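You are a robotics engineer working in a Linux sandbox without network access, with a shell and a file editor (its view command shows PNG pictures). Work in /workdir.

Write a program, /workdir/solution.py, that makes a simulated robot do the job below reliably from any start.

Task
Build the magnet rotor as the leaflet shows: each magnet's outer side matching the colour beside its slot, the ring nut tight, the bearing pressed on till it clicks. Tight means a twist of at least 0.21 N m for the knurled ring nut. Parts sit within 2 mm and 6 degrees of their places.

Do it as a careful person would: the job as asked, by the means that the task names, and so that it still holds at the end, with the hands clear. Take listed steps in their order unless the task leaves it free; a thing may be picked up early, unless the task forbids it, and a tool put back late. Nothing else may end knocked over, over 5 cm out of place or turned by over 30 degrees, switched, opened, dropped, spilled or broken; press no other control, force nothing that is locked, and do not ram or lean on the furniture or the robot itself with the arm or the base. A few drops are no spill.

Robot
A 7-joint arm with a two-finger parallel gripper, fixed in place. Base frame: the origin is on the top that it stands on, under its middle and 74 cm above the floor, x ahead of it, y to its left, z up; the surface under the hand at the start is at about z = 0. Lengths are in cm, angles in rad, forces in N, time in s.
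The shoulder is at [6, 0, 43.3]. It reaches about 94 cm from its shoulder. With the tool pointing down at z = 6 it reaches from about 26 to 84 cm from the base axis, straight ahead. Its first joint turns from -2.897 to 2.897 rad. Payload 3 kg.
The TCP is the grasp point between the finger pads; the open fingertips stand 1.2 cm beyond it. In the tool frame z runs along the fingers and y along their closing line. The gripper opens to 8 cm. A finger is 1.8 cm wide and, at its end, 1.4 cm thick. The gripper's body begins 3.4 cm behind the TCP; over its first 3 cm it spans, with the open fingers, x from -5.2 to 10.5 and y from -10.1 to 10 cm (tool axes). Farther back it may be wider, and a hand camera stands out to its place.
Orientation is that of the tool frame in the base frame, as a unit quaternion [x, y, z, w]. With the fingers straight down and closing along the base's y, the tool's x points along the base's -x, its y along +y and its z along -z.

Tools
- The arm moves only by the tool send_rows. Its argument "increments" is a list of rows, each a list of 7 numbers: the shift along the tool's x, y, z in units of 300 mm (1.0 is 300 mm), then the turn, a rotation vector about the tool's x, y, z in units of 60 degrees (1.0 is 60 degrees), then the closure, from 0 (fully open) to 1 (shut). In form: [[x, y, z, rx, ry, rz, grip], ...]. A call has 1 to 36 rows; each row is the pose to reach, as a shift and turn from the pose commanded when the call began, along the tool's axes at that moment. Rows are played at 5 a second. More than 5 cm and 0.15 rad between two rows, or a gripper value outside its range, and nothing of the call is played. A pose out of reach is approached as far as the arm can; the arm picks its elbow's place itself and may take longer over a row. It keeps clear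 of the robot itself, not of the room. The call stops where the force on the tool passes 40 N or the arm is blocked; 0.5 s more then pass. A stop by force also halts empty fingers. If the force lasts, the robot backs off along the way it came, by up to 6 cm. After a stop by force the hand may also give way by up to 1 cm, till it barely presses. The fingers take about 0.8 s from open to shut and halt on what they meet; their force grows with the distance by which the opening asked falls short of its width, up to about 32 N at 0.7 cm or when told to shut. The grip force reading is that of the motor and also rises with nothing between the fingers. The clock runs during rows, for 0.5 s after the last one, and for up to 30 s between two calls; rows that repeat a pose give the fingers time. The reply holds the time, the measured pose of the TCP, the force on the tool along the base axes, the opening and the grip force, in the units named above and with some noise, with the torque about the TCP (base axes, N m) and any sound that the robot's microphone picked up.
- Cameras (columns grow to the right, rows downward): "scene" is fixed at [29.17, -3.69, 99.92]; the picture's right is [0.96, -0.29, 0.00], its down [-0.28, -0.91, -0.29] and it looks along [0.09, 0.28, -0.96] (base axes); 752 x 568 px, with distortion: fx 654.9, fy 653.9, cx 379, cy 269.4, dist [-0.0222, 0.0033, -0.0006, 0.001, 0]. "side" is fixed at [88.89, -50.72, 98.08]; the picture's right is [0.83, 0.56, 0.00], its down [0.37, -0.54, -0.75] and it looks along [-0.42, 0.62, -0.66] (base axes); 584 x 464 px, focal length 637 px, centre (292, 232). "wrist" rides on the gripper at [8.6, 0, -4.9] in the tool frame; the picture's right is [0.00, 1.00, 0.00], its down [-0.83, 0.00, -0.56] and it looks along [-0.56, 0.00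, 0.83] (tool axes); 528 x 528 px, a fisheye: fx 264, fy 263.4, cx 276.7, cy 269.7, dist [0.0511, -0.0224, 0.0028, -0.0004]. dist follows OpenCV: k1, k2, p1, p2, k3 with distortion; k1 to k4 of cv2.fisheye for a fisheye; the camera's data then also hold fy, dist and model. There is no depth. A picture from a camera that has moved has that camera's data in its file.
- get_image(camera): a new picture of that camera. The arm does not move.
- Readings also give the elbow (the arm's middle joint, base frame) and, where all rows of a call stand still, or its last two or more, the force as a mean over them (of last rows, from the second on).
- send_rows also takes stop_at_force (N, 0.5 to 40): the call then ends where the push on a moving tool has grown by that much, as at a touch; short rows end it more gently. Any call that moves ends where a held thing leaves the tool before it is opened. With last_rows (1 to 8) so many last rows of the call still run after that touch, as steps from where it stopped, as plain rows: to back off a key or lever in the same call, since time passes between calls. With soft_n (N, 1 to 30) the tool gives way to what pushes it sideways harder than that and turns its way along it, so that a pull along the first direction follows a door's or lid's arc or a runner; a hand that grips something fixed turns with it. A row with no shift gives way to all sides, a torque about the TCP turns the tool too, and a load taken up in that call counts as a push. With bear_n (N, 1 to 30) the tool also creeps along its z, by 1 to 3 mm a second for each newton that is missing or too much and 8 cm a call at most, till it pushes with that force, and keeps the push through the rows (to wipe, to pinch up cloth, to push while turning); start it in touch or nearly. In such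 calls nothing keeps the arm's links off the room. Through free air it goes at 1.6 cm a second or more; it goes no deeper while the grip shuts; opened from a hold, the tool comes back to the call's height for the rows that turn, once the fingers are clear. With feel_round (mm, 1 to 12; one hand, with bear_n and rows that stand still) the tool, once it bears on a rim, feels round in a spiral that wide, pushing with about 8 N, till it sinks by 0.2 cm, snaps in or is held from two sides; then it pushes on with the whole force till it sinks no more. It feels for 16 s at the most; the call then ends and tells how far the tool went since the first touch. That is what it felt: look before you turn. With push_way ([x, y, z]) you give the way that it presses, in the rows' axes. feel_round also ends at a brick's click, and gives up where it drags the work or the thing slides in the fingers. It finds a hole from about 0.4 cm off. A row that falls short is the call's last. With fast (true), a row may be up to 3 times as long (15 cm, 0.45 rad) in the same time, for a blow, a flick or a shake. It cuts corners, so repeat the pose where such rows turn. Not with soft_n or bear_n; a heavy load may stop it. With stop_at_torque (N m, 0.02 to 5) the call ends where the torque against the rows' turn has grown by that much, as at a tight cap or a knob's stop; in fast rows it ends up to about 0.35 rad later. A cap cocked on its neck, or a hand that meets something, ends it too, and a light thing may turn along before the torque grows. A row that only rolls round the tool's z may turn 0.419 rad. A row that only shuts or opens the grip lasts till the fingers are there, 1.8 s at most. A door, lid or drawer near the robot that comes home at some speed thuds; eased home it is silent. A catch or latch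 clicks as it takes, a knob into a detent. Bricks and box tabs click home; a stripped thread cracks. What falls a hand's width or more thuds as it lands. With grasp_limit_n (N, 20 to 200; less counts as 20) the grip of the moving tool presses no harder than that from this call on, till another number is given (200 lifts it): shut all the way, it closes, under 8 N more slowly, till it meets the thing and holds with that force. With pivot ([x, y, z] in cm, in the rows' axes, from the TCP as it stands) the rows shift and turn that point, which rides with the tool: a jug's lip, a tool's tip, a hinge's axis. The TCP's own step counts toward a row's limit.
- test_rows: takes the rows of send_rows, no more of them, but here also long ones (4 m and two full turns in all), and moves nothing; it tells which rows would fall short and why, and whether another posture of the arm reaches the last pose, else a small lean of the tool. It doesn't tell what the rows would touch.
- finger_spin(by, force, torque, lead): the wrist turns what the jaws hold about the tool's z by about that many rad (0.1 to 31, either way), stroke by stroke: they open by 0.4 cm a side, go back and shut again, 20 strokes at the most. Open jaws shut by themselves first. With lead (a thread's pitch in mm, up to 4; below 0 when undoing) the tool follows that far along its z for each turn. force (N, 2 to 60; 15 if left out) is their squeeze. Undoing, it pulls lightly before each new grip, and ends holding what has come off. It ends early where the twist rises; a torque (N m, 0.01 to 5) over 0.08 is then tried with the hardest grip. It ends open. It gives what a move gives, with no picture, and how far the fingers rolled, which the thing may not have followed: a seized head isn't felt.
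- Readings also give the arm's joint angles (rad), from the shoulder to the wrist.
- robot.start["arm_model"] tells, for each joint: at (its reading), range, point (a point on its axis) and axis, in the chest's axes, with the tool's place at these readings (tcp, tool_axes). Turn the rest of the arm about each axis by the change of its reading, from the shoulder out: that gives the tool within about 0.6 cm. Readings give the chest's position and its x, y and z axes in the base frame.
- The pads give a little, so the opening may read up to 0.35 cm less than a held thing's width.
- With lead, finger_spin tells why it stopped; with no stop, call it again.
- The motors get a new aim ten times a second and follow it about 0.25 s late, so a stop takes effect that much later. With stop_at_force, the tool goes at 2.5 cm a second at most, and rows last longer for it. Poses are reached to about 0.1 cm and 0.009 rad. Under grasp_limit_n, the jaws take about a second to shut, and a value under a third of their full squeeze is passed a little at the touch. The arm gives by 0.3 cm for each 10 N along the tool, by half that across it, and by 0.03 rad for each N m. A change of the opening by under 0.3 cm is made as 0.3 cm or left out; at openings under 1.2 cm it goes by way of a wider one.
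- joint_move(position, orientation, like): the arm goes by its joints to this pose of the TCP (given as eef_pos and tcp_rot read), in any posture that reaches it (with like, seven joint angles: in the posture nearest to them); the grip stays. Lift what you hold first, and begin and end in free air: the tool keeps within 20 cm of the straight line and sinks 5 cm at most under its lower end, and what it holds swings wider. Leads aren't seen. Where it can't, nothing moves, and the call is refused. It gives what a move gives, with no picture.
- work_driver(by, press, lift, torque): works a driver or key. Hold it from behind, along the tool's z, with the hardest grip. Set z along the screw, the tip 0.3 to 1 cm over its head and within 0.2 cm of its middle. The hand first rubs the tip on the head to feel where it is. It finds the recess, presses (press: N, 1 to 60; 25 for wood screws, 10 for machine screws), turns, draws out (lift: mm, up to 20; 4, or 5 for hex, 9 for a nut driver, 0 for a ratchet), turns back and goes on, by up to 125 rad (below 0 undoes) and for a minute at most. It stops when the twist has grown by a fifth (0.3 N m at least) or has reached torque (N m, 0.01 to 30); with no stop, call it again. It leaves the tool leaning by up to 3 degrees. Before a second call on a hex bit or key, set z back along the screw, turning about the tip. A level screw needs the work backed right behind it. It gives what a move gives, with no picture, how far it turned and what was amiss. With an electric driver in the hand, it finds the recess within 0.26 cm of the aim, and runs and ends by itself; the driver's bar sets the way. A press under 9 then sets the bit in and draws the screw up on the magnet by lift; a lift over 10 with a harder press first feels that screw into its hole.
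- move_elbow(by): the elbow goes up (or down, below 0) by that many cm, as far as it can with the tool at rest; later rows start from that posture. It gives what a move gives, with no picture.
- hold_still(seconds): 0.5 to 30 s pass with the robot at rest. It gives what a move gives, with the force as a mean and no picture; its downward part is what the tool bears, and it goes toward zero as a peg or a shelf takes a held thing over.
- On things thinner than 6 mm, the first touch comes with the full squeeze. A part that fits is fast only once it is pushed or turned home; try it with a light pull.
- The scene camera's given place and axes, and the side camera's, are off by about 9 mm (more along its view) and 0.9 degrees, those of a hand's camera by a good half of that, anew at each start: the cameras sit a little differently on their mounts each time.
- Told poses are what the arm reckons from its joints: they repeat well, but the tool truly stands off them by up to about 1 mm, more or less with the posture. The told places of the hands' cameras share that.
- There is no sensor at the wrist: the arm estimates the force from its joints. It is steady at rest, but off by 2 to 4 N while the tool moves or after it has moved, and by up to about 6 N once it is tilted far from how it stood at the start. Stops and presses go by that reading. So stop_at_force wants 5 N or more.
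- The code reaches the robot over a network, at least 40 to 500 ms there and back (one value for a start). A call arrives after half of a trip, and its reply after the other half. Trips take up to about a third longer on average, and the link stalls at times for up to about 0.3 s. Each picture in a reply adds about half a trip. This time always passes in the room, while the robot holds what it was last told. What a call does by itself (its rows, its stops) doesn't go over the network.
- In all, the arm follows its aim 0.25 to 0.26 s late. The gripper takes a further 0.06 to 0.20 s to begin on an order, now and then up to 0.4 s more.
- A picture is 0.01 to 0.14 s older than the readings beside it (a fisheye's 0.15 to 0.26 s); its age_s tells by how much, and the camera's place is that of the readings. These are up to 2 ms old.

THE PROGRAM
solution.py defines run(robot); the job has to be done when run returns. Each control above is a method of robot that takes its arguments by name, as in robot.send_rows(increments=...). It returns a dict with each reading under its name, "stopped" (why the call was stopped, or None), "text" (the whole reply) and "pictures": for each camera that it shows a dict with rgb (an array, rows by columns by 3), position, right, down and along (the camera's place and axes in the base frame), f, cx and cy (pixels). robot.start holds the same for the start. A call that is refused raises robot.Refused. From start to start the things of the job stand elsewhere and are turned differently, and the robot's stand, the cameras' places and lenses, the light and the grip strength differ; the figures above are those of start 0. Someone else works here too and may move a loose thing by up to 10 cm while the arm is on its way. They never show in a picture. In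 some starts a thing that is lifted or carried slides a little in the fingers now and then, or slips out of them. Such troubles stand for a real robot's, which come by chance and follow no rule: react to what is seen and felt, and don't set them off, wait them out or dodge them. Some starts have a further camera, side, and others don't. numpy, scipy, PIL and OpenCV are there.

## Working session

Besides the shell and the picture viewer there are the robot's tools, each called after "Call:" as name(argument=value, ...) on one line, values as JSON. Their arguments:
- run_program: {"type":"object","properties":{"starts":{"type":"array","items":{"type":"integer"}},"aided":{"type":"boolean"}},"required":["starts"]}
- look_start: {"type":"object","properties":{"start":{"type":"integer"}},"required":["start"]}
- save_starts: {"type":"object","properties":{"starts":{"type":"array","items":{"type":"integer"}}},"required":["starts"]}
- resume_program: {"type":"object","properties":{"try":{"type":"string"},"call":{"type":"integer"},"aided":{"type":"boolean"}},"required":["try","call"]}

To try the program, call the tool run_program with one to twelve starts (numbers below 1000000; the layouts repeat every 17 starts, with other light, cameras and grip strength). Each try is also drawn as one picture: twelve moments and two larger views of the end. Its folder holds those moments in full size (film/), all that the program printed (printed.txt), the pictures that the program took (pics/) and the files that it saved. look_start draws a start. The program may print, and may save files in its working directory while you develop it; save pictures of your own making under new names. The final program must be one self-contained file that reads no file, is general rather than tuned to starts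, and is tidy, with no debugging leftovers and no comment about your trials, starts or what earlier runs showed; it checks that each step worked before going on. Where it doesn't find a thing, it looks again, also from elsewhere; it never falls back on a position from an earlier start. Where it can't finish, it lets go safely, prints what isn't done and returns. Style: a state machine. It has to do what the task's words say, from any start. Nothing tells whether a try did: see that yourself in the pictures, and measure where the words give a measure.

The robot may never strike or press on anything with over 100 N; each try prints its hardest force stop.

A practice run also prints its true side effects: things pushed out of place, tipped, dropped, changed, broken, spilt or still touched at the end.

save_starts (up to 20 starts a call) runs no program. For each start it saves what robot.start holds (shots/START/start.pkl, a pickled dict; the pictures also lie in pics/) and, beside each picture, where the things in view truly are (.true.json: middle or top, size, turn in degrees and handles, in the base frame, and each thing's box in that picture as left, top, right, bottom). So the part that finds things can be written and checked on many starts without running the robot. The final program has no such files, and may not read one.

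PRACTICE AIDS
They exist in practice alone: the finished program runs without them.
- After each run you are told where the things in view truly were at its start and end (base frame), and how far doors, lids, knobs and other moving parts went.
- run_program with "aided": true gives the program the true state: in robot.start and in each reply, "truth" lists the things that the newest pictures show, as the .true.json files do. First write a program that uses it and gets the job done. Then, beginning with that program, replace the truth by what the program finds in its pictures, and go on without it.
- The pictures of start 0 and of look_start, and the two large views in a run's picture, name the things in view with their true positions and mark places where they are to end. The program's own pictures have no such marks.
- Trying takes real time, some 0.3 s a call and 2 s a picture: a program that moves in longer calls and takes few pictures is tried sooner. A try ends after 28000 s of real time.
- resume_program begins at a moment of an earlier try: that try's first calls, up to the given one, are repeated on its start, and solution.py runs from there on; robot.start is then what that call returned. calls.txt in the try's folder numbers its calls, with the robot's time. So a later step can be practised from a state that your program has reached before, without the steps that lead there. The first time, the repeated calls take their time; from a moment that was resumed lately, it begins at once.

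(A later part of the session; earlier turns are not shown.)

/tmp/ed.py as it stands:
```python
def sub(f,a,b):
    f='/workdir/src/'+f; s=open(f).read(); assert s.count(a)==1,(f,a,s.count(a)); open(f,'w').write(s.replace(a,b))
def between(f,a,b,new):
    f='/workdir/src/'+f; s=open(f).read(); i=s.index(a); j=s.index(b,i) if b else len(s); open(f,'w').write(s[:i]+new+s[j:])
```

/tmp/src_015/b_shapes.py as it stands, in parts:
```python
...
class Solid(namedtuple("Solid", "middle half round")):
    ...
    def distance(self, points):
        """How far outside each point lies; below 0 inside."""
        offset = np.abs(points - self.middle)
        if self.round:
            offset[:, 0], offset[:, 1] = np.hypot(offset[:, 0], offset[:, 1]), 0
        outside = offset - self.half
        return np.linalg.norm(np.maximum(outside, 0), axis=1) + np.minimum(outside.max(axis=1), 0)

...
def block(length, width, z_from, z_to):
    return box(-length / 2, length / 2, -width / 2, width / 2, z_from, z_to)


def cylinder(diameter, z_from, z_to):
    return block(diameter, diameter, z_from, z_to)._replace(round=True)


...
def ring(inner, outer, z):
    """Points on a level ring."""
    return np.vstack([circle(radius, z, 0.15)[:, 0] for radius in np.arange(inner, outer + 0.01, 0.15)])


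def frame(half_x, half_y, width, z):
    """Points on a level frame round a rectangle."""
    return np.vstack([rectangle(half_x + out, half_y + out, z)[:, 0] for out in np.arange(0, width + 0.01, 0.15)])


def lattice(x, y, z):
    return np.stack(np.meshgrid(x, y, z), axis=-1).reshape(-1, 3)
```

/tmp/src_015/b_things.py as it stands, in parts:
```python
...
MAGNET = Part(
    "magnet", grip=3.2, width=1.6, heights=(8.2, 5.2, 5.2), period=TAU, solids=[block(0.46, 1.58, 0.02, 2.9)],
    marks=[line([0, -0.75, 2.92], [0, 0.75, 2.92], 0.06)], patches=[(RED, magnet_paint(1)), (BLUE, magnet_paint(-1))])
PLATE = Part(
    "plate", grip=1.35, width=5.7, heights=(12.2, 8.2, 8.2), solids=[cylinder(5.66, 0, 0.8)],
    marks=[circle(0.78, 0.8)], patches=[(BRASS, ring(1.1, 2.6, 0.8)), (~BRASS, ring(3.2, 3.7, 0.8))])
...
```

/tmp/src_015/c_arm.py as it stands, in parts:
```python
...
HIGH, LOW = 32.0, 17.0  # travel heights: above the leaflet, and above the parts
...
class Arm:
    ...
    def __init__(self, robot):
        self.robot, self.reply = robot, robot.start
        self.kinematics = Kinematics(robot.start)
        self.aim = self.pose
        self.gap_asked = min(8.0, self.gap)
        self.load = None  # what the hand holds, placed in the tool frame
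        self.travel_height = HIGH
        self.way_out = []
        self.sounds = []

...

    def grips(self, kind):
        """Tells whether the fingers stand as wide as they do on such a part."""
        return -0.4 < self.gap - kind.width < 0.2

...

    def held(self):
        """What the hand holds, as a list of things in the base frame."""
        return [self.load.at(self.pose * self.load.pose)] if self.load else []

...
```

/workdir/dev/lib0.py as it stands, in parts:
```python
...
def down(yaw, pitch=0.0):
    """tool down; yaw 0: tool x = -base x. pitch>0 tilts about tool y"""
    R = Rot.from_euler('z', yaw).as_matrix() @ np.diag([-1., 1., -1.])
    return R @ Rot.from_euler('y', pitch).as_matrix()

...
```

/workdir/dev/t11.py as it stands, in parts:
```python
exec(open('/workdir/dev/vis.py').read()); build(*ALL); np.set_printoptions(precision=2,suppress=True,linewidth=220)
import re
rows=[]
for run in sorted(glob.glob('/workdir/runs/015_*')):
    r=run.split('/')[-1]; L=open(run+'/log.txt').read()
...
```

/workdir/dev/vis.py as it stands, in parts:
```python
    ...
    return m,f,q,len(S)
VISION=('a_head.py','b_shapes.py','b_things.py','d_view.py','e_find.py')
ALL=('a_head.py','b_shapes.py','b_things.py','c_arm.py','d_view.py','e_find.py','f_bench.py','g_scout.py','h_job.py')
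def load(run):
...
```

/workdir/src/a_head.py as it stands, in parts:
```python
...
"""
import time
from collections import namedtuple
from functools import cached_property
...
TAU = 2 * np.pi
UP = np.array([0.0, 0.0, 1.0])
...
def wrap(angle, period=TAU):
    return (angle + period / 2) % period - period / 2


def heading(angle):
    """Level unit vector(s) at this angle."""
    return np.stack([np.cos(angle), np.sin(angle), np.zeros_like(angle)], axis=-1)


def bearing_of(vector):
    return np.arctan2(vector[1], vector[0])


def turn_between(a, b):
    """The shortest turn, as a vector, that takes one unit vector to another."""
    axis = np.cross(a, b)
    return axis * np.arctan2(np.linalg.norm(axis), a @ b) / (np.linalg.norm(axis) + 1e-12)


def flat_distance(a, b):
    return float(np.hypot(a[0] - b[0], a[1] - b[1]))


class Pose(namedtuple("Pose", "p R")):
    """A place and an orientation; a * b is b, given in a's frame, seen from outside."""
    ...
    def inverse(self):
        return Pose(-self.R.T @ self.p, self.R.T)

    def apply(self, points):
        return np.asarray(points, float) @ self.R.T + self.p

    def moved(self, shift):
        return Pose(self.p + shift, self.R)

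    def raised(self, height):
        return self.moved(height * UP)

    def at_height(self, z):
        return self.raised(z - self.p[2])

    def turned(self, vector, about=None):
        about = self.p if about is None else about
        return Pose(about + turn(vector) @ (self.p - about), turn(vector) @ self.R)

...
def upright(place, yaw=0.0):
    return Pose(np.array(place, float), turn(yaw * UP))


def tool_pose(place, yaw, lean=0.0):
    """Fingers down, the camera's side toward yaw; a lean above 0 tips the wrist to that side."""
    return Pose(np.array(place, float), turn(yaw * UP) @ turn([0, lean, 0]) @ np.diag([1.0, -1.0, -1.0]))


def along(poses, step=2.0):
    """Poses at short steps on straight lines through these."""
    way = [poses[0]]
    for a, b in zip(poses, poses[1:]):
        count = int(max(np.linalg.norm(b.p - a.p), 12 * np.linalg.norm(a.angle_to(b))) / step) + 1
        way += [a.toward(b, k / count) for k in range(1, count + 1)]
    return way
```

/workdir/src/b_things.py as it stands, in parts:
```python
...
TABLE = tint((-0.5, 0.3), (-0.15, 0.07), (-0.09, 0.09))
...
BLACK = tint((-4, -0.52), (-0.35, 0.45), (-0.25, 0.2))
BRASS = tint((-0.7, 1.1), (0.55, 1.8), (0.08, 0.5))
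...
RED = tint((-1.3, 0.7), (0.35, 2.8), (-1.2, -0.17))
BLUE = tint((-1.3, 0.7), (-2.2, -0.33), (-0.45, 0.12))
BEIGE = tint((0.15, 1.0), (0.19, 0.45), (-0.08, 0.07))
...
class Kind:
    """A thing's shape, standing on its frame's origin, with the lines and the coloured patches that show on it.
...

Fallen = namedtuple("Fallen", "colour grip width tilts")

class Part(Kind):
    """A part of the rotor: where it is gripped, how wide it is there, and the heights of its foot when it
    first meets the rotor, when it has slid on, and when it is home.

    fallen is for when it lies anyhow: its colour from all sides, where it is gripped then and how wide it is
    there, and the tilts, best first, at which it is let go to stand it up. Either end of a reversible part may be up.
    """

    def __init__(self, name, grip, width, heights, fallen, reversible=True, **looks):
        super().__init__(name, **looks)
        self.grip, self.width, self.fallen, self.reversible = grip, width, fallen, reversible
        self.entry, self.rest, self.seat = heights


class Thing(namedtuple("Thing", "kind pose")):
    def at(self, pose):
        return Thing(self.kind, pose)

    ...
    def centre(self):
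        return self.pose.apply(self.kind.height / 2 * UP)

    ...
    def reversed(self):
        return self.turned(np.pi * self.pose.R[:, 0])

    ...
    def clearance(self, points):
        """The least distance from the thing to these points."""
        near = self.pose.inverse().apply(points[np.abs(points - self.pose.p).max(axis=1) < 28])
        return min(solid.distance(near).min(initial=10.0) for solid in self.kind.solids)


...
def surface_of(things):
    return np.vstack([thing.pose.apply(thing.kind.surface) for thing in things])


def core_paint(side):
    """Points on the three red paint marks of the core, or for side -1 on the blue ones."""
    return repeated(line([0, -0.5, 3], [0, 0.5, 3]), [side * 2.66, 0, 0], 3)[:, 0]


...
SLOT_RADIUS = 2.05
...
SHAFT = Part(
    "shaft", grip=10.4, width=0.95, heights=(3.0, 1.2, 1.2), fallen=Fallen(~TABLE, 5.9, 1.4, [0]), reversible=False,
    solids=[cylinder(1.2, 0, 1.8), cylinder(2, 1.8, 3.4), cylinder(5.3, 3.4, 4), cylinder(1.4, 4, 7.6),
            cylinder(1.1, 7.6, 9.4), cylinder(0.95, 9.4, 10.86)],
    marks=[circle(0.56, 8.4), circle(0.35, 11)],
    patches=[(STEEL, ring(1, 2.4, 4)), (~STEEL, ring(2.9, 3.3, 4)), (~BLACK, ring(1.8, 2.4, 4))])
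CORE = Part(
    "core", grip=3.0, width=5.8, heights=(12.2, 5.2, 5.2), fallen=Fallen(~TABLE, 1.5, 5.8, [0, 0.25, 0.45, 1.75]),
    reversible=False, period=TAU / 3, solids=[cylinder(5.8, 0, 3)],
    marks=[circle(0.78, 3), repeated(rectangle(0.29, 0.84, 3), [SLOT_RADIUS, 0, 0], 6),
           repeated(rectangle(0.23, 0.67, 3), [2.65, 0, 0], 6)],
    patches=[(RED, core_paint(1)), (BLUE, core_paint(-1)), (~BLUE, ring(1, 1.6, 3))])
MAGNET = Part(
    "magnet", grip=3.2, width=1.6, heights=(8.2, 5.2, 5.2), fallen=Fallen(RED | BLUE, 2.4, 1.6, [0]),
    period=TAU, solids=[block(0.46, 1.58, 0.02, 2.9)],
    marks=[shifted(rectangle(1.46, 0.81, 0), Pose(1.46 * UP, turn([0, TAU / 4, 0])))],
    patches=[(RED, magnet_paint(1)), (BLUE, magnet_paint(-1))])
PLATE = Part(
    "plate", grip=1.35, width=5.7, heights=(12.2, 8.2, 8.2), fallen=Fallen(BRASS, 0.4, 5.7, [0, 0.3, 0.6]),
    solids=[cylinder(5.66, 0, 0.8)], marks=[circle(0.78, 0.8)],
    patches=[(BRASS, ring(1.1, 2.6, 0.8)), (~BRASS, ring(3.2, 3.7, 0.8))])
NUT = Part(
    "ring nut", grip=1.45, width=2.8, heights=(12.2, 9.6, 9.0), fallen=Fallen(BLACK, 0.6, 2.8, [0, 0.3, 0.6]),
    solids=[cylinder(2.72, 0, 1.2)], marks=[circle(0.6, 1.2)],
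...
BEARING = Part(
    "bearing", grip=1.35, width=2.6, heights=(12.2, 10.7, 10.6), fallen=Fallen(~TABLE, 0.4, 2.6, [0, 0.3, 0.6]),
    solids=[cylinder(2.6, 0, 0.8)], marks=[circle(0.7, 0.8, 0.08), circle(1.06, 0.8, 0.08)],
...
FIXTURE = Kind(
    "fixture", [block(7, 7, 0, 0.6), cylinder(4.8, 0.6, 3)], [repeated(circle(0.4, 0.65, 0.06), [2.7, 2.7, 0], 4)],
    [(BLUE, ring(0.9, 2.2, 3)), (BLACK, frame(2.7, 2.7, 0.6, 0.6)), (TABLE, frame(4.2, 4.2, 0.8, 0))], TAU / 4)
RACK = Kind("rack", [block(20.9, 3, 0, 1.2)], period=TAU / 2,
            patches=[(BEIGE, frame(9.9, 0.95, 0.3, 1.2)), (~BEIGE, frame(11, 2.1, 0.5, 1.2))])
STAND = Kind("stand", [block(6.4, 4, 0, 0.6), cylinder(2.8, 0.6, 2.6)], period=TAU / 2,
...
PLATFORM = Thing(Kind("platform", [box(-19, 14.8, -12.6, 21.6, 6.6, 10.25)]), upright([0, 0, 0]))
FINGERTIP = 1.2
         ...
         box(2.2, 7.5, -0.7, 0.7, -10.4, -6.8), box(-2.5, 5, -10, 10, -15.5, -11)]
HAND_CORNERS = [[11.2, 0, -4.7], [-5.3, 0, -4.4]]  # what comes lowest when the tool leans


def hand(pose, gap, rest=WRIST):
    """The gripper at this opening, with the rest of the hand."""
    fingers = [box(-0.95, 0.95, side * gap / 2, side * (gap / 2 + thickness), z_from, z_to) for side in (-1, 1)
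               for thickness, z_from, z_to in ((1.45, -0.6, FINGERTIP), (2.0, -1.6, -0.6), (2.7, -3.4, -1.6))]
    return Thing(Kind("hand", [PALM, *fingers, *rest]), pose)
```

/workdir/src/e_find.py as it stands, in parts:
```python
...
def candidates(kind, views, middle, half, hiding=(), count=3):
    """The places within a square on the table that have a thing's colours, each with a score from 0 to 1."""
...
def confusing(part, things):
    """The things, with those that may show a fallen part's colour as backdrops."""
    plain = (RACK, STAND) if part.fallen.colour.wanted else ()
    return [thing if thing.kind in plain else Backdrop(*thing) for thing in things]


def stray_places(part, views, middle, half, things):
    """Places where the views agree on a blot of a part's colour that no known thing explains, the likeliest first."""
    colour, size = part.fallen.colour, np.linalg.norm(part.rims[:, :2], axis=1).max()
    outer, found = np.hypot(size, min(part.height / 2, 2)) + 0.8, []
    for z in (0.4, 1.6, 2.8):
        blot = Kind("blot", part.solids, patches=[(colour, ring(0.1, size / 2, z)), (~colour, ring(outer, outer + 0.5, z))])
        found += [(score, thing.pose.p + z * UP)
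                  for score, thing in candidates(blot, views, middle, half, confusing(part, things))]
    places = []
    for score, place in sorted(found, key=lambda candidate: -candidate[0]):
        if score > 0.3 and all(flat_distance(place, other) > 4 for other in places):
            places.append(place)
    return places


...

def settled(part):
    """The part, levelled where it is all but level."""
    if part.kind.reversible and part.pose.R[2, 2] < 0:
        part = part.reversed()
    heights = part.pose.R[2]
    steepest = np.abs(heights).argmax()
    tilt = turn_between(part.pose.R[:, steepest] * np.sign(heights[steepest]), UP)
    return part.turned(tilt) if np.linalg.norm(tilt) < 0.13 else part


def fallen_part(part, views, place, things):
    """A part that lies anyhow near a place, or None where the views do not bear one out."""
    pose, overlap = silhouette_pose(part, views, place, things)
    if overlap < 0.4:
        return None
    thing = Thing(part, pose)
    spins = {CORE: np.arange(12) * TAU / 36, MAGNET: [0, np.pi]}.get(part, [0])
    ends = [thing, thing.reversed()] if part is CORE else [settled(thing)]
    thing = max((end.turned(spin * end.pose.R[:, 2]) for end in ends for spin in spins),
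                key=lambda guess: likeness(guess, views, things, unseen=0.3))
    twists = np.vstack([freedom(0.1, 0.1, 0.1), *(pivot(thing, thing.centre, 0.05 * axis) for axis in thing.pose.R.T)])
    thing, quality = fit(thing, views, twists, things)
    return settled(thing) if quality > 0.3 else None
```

```bash
cd /workdir; cat > /tmp/e1.py <<'E'
exec(open('/tmp/ed.py').read())
sub('a_head.py','import time\n','import re\nimport time\n')
# ---- things
sub('b_things.py','''Fallen = namedtuple("Fallen", "colour grip width tilts")''','''Fallen = namedtuple("Fallen", "colour body width tilts")''')
sub('b_things.py','''    fallen is for when it lies anyhow: its colour from all sides, where it is gripped then and how wide it is
    there, and the tilts, best first, at which it is let go to stand it up. Either end of a reversible part may be up.
''','''    fallen is for when it lies anyhow: its colour from all sides, points in it that the pads should cover, how wide it
    is there, and the tilts, best first, at which it is let go to stand it up. A reversible part has two like ends.
''')
sub('b_things.py','''def core_paint(side):''','''def spine(z_from, z_to, half_x=0.0, half_y=0.0):
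    """Points on a part's axis between two heights, and so far to the sides of it."""
    return lattice(np.unique([-half_x, 0, half_x]), np.unique([-half_y, 0, half_y]), np.linspace(z_from, z_to, 19))


def core_paint(side):''')
sub('b_things.py','''    "shaft", grip=10.4, width=0.95, heights=(3.0, 1.2, 1.2), fallen=Fallen(~TABLE, 5.9, 1.4, [0]), reversible=False,
''','''    "shaft", grip=10.4, width=0.95, heights=(3.0, 1.2, 1.2), reversible=False,
    fallen=Fallen(~TABLE, spine(5.2, 6.8), 1.4, [0, 1.0]),
''')
sub('b_things.py','''    "core", grip=3.0, width=5.8, heights=(12.2, 5.2, 5.2), fallen=Fallen(~TABLE, 1.5, 5.8, [0, 0.25, 0.45, 1.75]),
    reversible=False, period=TAU / 3, solids=[cylinder(5.8, 0, 3)],
''','''    "core", grip=3.0, width=5.8, heights=(12.2, 5.2, 5.2), reversible=False, period=TAU / 3,
    fallen=Fallen(~TABLE, spine(0.3, 2.7), 5.8, [0, 0.25, 0.45, 1.6, 1.75]),
    solids=[cylinder(5.8, 0, 3)],
''')
sub('b_things.py','''    "magnet", grip=3.2, width=1.6, heights=(8.2, 5.2, 5.2), fallen=Fallen(RED | BLUE, 2.4, 1.6, [0]),
    period=TAU, solids=[block(0.46, 1.58, 0.02, 2.9)],
''','''    "magnet", grip=3.2, width=1.6, heights=(8.2, 5.2, 5.2), period=TAU,
    fallen=Fallen(RED | BLUE, spine(0.4, 2.5, 0.17, 0.5), 1.6, [0]),
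    solids=[block(0.46, 1.58, 0.02, 2.9)],
''')
sub('b_things.py','''    "plate", grip=1.35, width=5.7, heights=(12.2, 8.2, 8.2), fallen=Fallen(BRASS, 0.4, 5.7, [0, 0.3, 0.6]),
''','''    "plate", grip=1.35, width=5.7, heights=(12.2, 8.2, 8.2), fallen=Fallen(BRASS, spine(0, 0.8), 5.7, [0, 0.3, 0.6]),
''')
sub('b_things.py','fallen=Fallen(BLACK, 0.6, 2.8, [0, 0.3, 0.6]),','fallen=Fallen(BLACK, spine(0, 1.2), 2.8, [0, 0.3]),')
sub('b_things.py','fallen=Fallen(~TABLE, 0.4, 2.6, [0, 0.3, 0.6]),','fallen=Fallen(~TABLE, spine(0, 0.8), 2.6, [0, 0.3]),')
sub('b_things.py','''RACK = Kind("rack", [block(20.9, 3, 0, 1.2)], period=TAU / 2,
            patches=[(BEIGE, frame(9.9, 0.95, 0.3, 1.2)), (~BEIGE, frame(11, 2.1, 0.5, 1.2))])''','''RACK = Kind("rack", [block(20.9, 3, 0, 1.4)], period=TAU / 2,
            patches=[(BEIGE, frame(9.9, 0.95, 0.3, 1.4)), (~BEIGE, frame(11, 2.1, 0.5, 1.4))])''')
sub('b_things.py','''HAND_CORNERS = [[11.2, 0, -4.7], [-5.3, 0, -4.4]]  # what comes lowest when the tool leans
''','''PADS = box(-0.9, 0.9, -9, 9, -0.9, FINGERTIP)
HAND_CORNERS = [[11.2, 0, -4.7], [-5.3, 0, -4.4]]  # what comes lowest when the tool leans


def tip_drop(lean):
    """How far the fingertips reach below the TCP at this lean."""
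    return FINGERTIP * np.cos(lean) + 0.9 * abs(np.sin(lean))
''')
# ---- arm
sub('c_arm.py','''        self.load = None  # what the hand holds, placed in the tool frame
''','''        self.load = self.width = None  # what the hand holds, placed in the tool frame, and how wide that is
''')
between('c_arm.py','    def grips(self, kind):','    def held(self):','''    def grips(self, width):
        """Tells whether the fingers stand as they do on a thing of this width."""
        return -0.4 < self.gap - width < 0.2

    def take(self, part, width):
        """Notes that the fingers hold this part, which they have drawn to their middle."""
        load = part.at(self.pose.inverse() * part.pose)
        self.load, self.width = load.at(load.pose.moved(load.centre * [0, -1, 0])), width

''')
sub('e_find.py','''        blot = Kind("blot", part.solids, patches=[(colour, ring(0.1, size / 2, z)), (~colour, ring(outer, outer + 0.5, z))])
        found += [(score, thing.pose.p + z * UP)
                  for score, thing in candidates(blot, views, middle, half, confusing(part, things))]
''','''        patches = [(colour, ring(0.1, size / 2, z)), (~colour, ring(outer, outer + 0.5, z))]
        blots = candidates(Kind("blot", part.solids, patches=patches), views, middle, half, confusing(part, things))
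        found += [(score, blot.pose.p + z * UP) for score, blot in blots]
''')
between('e_find.py','def settled(part):','def fallen_part(','''def settled(part):
    """The part, levelled where it is all but level, and on the table or the rack where it is all but on them."""
    if part.kind.reversible and part.pose.R[2, 2] < 0:
        part = part.reversed()
    heights = part.pose.R[2]
    steepest = np.abs(heights).argmax()
    tilt = turn_between(part.pose.R[:, steepest] * np.sign(heights[steepest]), UP)
    if np.linalg.norm(tilt) < 0.13:
        part = part.turned(tilt)
    drop = min(part.lowest, part.lowest - RACK.height, key=abs)
    return part.at(part.pose.raised(-drop)) if abs(drop) < 0.25 else part


''')
E
python /tmp/e1.py
cat > src/f_bench.py <<'E'


# ---------------------------------------------------------------- the bench and the ways over it

KEY_SEARCH = -3.6  # how far the shaft may have to be turned until its flats find the pocket

# How a part is taken: load is the part in the tool frame, width is its width between the fingers and gap their opening
# before. rest is None for a part that goes to its seat, and else the part, tilted as it is to be set down.
Plan = namedtuple("Plan", "cost part load width gap route rest")


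class Bench:
    """Where everything is, as last seen."""

    def __init__(self):
        self.fixed = {PLATFORM.kind: PLATFORM}
        self.loose = []  # the parts that wait for their turn
        self.rotor = []  # the parts that are mounted, in their order
        self.slots = []  # the numbers of the core's slots that are still empty
        self.bare = []  # places with nothing but table round them

    def things(self, *but):
        return [thing for thing in [*self.fixed.values(), *self.loose, *self.rotor]
                if not any(thing is other for other in but)]

    def obstacles(self, *but):
        return surface_of(self.things(*but))

    def replace(self, old, new=None):
        for parts in (self.loose, self.rotor):
            parts[:] = [new if part is old else part for part in parts if new or part is not old]
        if old.kind in self.fixed:
            self.fixed[old.kind] = new

    def base_of(self, kind):
        """The thing that a part goes into or onto."""
        return self.fixed[FIXTURE] if kind is SHAFT else self.rotor[1 if kind is MAGNET else 0]

    def seats(self, kind):
        """The poses in which a part may end."""
        base = self.base_of(kind).pose
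        if kind is MAGNET:  # the even slots have red beside them, and a magnet's red side is its +x
            slot = self.slots[0]
            return [upright(base.p, base.yaw + slot * TAU / 6) * upright([SLOT_RADIUS, 0, 0], slot * np.pi)]
        place = base.p if kind is SHAFT else base.apply(SHAFT.height * UP)
        count = 6 if kind is CORE else 12
        return [upright(place, self.fixed[FIXTURE].pose.yaw + k * TAU / count).at_height(kind.seat)
                for k in range(count)]

    def seated(self, part):
        """The part on that seat for which it has to turn least."""
        return part.at(min(self.seats(part.kind), key=lambda seat: abs(wrap(seat.yaw - part.pose.yaw))))

    def free_spots(self, kind):
        """Places to set a part down: on the table, and for a magnet also between the pockets of the rack."""
        obstacles, spots = self.obstacles(), []
        scored = [(min(np.linalg.norm(obstacles[:, :2] - spot[:2], axis=1).min(), 12)
                   - 0.3 * abs(np.linalg.norm(spot) - 54), spot) for spot in self.bare]
        for _, spot in sorted(scored, key=lambda option: -option[0]):
            if len(spots) < 3 and all(flat_distance(spot, other) > 10 for other in spots):
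                spots.append(spot)
        ledges = self.fixed[RACK].pose.apply(lattice([-6.4, -3.2, 0, 3.2, 6.4], 0, RACK.height))
        return spots + list(ledges) * (kind is MAGNET)


class Planner:
    """Chooses grips and ways that the arm can reach and that keep the hand clear of everything."""

    LEANS = (0.0, 0.2, -0.2, 0.35, -0.35, 0.5, -0.5, -0.65, -0.8)
    LEAN_RANGE = (-1.15, 0.75)
    HOVER = 4.0

    def __init__(self, arm, bench):
        self.arm, self.bench = arm, bench
        self.chance, self.whim = np.random.default_rng(0), 0.0  # with a whim above 0, a retry goes another way

    def cheapest(self, ways, gap, obstacles, leeway, load=None):
        """Of several lists of poses, the route through the one that suits the arm best; None if none does.

        A way costs more as the hand has less room than the leeway, and as the camera turns away from the robot.
        """
        options, best = [], None
        for way in ways:
            room = self.arm.room(along(way, 3.0), gap, obstacles)
            swivel = wrap(way[0].yaw - bearing_of(self.arm.kinematics.shoulder - way[0].p))
            if room > 0.08:
                cost = 1.5 * max(0.0, 1 - room / leeway) ** 2 + 0.05 * abs(swivel)
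                options.append((cost + self.whim * self.chance.random(), way))
        for cost, way in sorted(options, key=lambda option: option[0]):
            if best and cost >= best.cost:
                break
            route = self.arm.route(way, gap, obstacles, load)
            if route and (best is None or cost + route.cost < best.cost):
                best = route._replace(cost=cost + route.cost)
        return best

    def view(self, place, height, swivel=0.0, aside=0.0):
        """The route to a pose that looks down on a place; swivel turns the camera away from the robot's side."""
        shoulder, obstacles = self.arm.kinematics.shoulder * [1, 1, 0], self.bench.obstacles()
        outward = bearing_of(place - shoulder)
        yaw = outward + np.pi + swivel
        over = shoulder + np.clip(flat_distance(place, shoulder), 30, 66) * heading(outward)
        for z in np.arange(height, max(height, LOW) + 1, 2.5):
            pose = tool_pose(over + aside * heading(yaw) + z * UP, yaw)
            if self.arm.room(along([pose.at_height(max(z, LOW)), pose]), 8.0, obstacles) > 2.5:
                return self.arm.route([pose], 8.0, obstacles)
        return None

    def grips(self, part, lean):
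        """The tool's poses round a standing part at this lean, where the table leaves room for the hand."""
        place = part.pose.p + max(part.kind.grip, tip_drop(lean) + 0.15) * UP
        count = 2 if part.kind is MAGNET else 24
        poses = [tool_pose(place, part.pose.yaw + k * TAU / count, lean) for k in range(count)]
        return [pose for pose in poses if pose.apply(HAND_CORNERS)[:, 2].min() > 0.8]

    def pick(self, parts, seats):
        """The best way to take one of these standing parts so that it can be put on one of the seats."""
        best = None
        for lean, part in product(self.LEANS, parts):
            if best and 1.2 * abs(lean) >= best.cost:
                break
            gap, obstacles = min(8.0, part.kind.width + 1.4), self.bench.obstacles(part)
            ways = [[grip.raised(self.HOVER), grip] for grip in self.grips(part, lean)]
            for group in ([way] for way in ways) if part.kind is MAGNET else [ways]:
                route = self.cheapest(group, gap, obstacles, 1.0 if part.kind is MAGNET else 1.8)
                load = route and part.at(route.way[-1].inverse() * part.pose)
                onward = route and self.place(load, seats, part)
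                cost = 1.2 * abs(lean) + route.cost + 0.5 * onward.cost if onward else np.inf
                if cost < (best.cost if best else np.inf):
                    best = Plan(cost, part, load, part.kind.width, gap, route, None)
        return best

    def descent(self, load, seat, obstacles):
        """The tool's poses with a held part over its seat, and as far down as the hand has room."""
        kind = load.kind
        hover, low = (seat.at_height(z) * load.pose.inverse() for z in (kind.entry + 1.5, kind.rest))
        while self.arm.room([low], kind.width + 0.8, obstacles) < 0.2 and low.p[2] < hover.p[2] - 2.7:
            low = low.raised(0.15)
        turns = np.linspace(0, KEY_SEARCH, 5)[1:] if kind is SHAFT else []
        return [hover, low, *(low.turned(angle * UP, seat.p) for angle in turns)]

    def place(self, load, seats, *but):
        """The route that brings a held part down to one of its seats."""
        obstacles = self.bench.obstacles(*but)
        ways = [self.descent(load, seat, obstacles) for seat in seats]
        return self.cheapest(ways, load.kind.width + 0.8, obstacles, 0.3, load)

    def over(self, part, place, gap, yaws):
        """The route that brings the upright tool down to a place at a mounted part."""
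        ways = [[tool_pose(place + height * UP, yaw) for height in (3.0, 0.5)] for yaw in yaws]
        return self.cheapest(ways, gap, self.bench.obstacles(part), 0.3)

    @staticmethod
    def release(load, rest, spot):
        """The tool's pose that has a held part on a spot, turned like rest; None where the hand would be too low."""
        pose = rest.pose.moved(spot - [*rest.centre[:2], rest.lowest]) * load.pose.inverse()
        tips = pose.p[2] - tip_drop(np.arccos(-pose.R[2, 2].clip(-1, 1)))
        return pose if pose.apply(HAND_CORNERS)[:, 2].min() > 0.3 and tips > spot[2] + 0.05 else None

    def put(self, load, width, rest, *but):
        """The route that sets a held part down on a free spot, tilted like rest."""
        poses = [self.release(load, rest.turned(k * TAU / 12 * UP), spot)
                 for spot, k in product(self.bench.free_spots(load.kind), range(12))]
        ways = [[pose.raised(self.HOVER), pose] for pose in poses if pose]
        return self.cheapest(ways, width + 0.8, self.bench.obstacles(*but), 2.0, load)

    @staticmethod
    def holds(part):
        """The level lines to close along on a part that lies anyhow, with its width there and its pose when gripped."""
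        axes, width = part.pose.R.T, part.kind.fallen.width
        if part.kind is MAGNET:
            lines = zip(axes, (0.5, width, 3.0))
        else:
            angles = np.arange(6) * TAU / 12 if abs(axes[2, 2]) > 0.99 else [bearing_of(axes[2]) + TAU / 4]
            lines = [(heading(angle), width) for angle in angles]
        for (axis, width), side in product(lines, (-1, 1)):
            level = heading(bearing_of(axis))
            if axis @ level > 0.8:
                yield side * level, width, part.turned(turn_between(axis, level))

    def bite(self, part, across, lean, rest):
        """The tool's pose at this lean that best has a part between its pads, and how well, from 0 to 1."""
        yaw, body = bearing_of(across) - TAU / 4, part.pose.apply(part.kind.fallen.body)
        things, ledge = self.bench.things(), RACK.height * UP * (part.kind is MAGNET)
        places = [(body.mean(axis=0) + forward * heading(yaw)) * [1, 1, 0] + (part.lowest + tip_drop(lean) + rise) * UP
                  for forward, rise in product(np.arange(-1.5, 1.6, 0.25), np.arange(0.1, 4.2, 0.2))]
        axes = tool_pose([0, 0, 0], yaw, lean).R
        covers = [np.clip(-PADS.distance((body - place) @ axes) / 0.3, 0, 1).mean() for place in places]
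        for k in np.argsort(covers)[::-1][:np.count_nonzero(np.greater(covers, 0.015))]:
            grip = Pose(places[k], axes)
            tips = grip.apply(lattice([-0.9, 0.9], np.linspace(-2, 2, 5), FINGERTIP))
            if (grip.apply(HAND_CORNERS)[:, 2].min() > 0.3
                    and self.release(part.at(grip.inverse() * part.pose), rest, ledge)
                    and min(thing.clearance(tips) for thing in things if thing.kind is not part.kind) > 0.08):
                return grip, covers[k]
        return None, 0.0

    def rightings(self, part, tilt):
        """Grips from which a part can be turned to this tilt, or kept as it lies for None; each with a cost."""
        for across, width, gripped in self.holds(part):
            axis = gripped.pose.R[:, 2]
            slant = np.arctan2(np.cross(UP, axis) @ across, axis[2])
            if tilt is None:
                angles = [0.0]
            elif abs(axis @ across) < 0.5 and abs(slant) > tilt + 0.1:
                ends = (0, np.pi) if part.kind.reversible else (0,)
                angles = {round(wrap(end + side * tilt - slant), 3) for end in ends for side in (-1, 1)}
            else:
                continue
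            for angle in angles:
                low, high = np.subtract(self.LEAN_RANGE, [min(angle, 0), max(angle, 0)])
                rest = gripped.turned(angle * across)
                for lean in np.linspace(low, high, 11) if low < high else []:
                    grip, cover = self.bite(gripped, across, lean, rest)
                    if grip:
                        cost = 0.5 * (lean ** 2 + (lean + angle) ** 2) - 0.3 * np.log(cover)
                        cost += self.whim * self.chance.random()
                        yield cost, grip, gripped.at(grip.inverse() * gripped.pose), width, rest

    def rescue(self, part):
        """The best way to take a part that can't be mounted as it lies, and to set it down better."""
        obstacles = self.bench.obstacles()
        for tilt in [*part.kind.fallen.tilts, None]:
            for cost, grip, load, width, rest in sorted(self.rightings(part, tilt), key=lambda option: option[0]):
                for gap in np.minimum(8.0, width + np.array([1.4, 0.7])):
                    route = self.cheapest([[grip.raised(self.HOVER), grip]], gap, obstacles, 1.0)
                    if route and self.put(load, width, rest, part):
                        return Plan(cost, part, load, width, gap, route, rest)
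        return None
E
```

```text
(no output)
```

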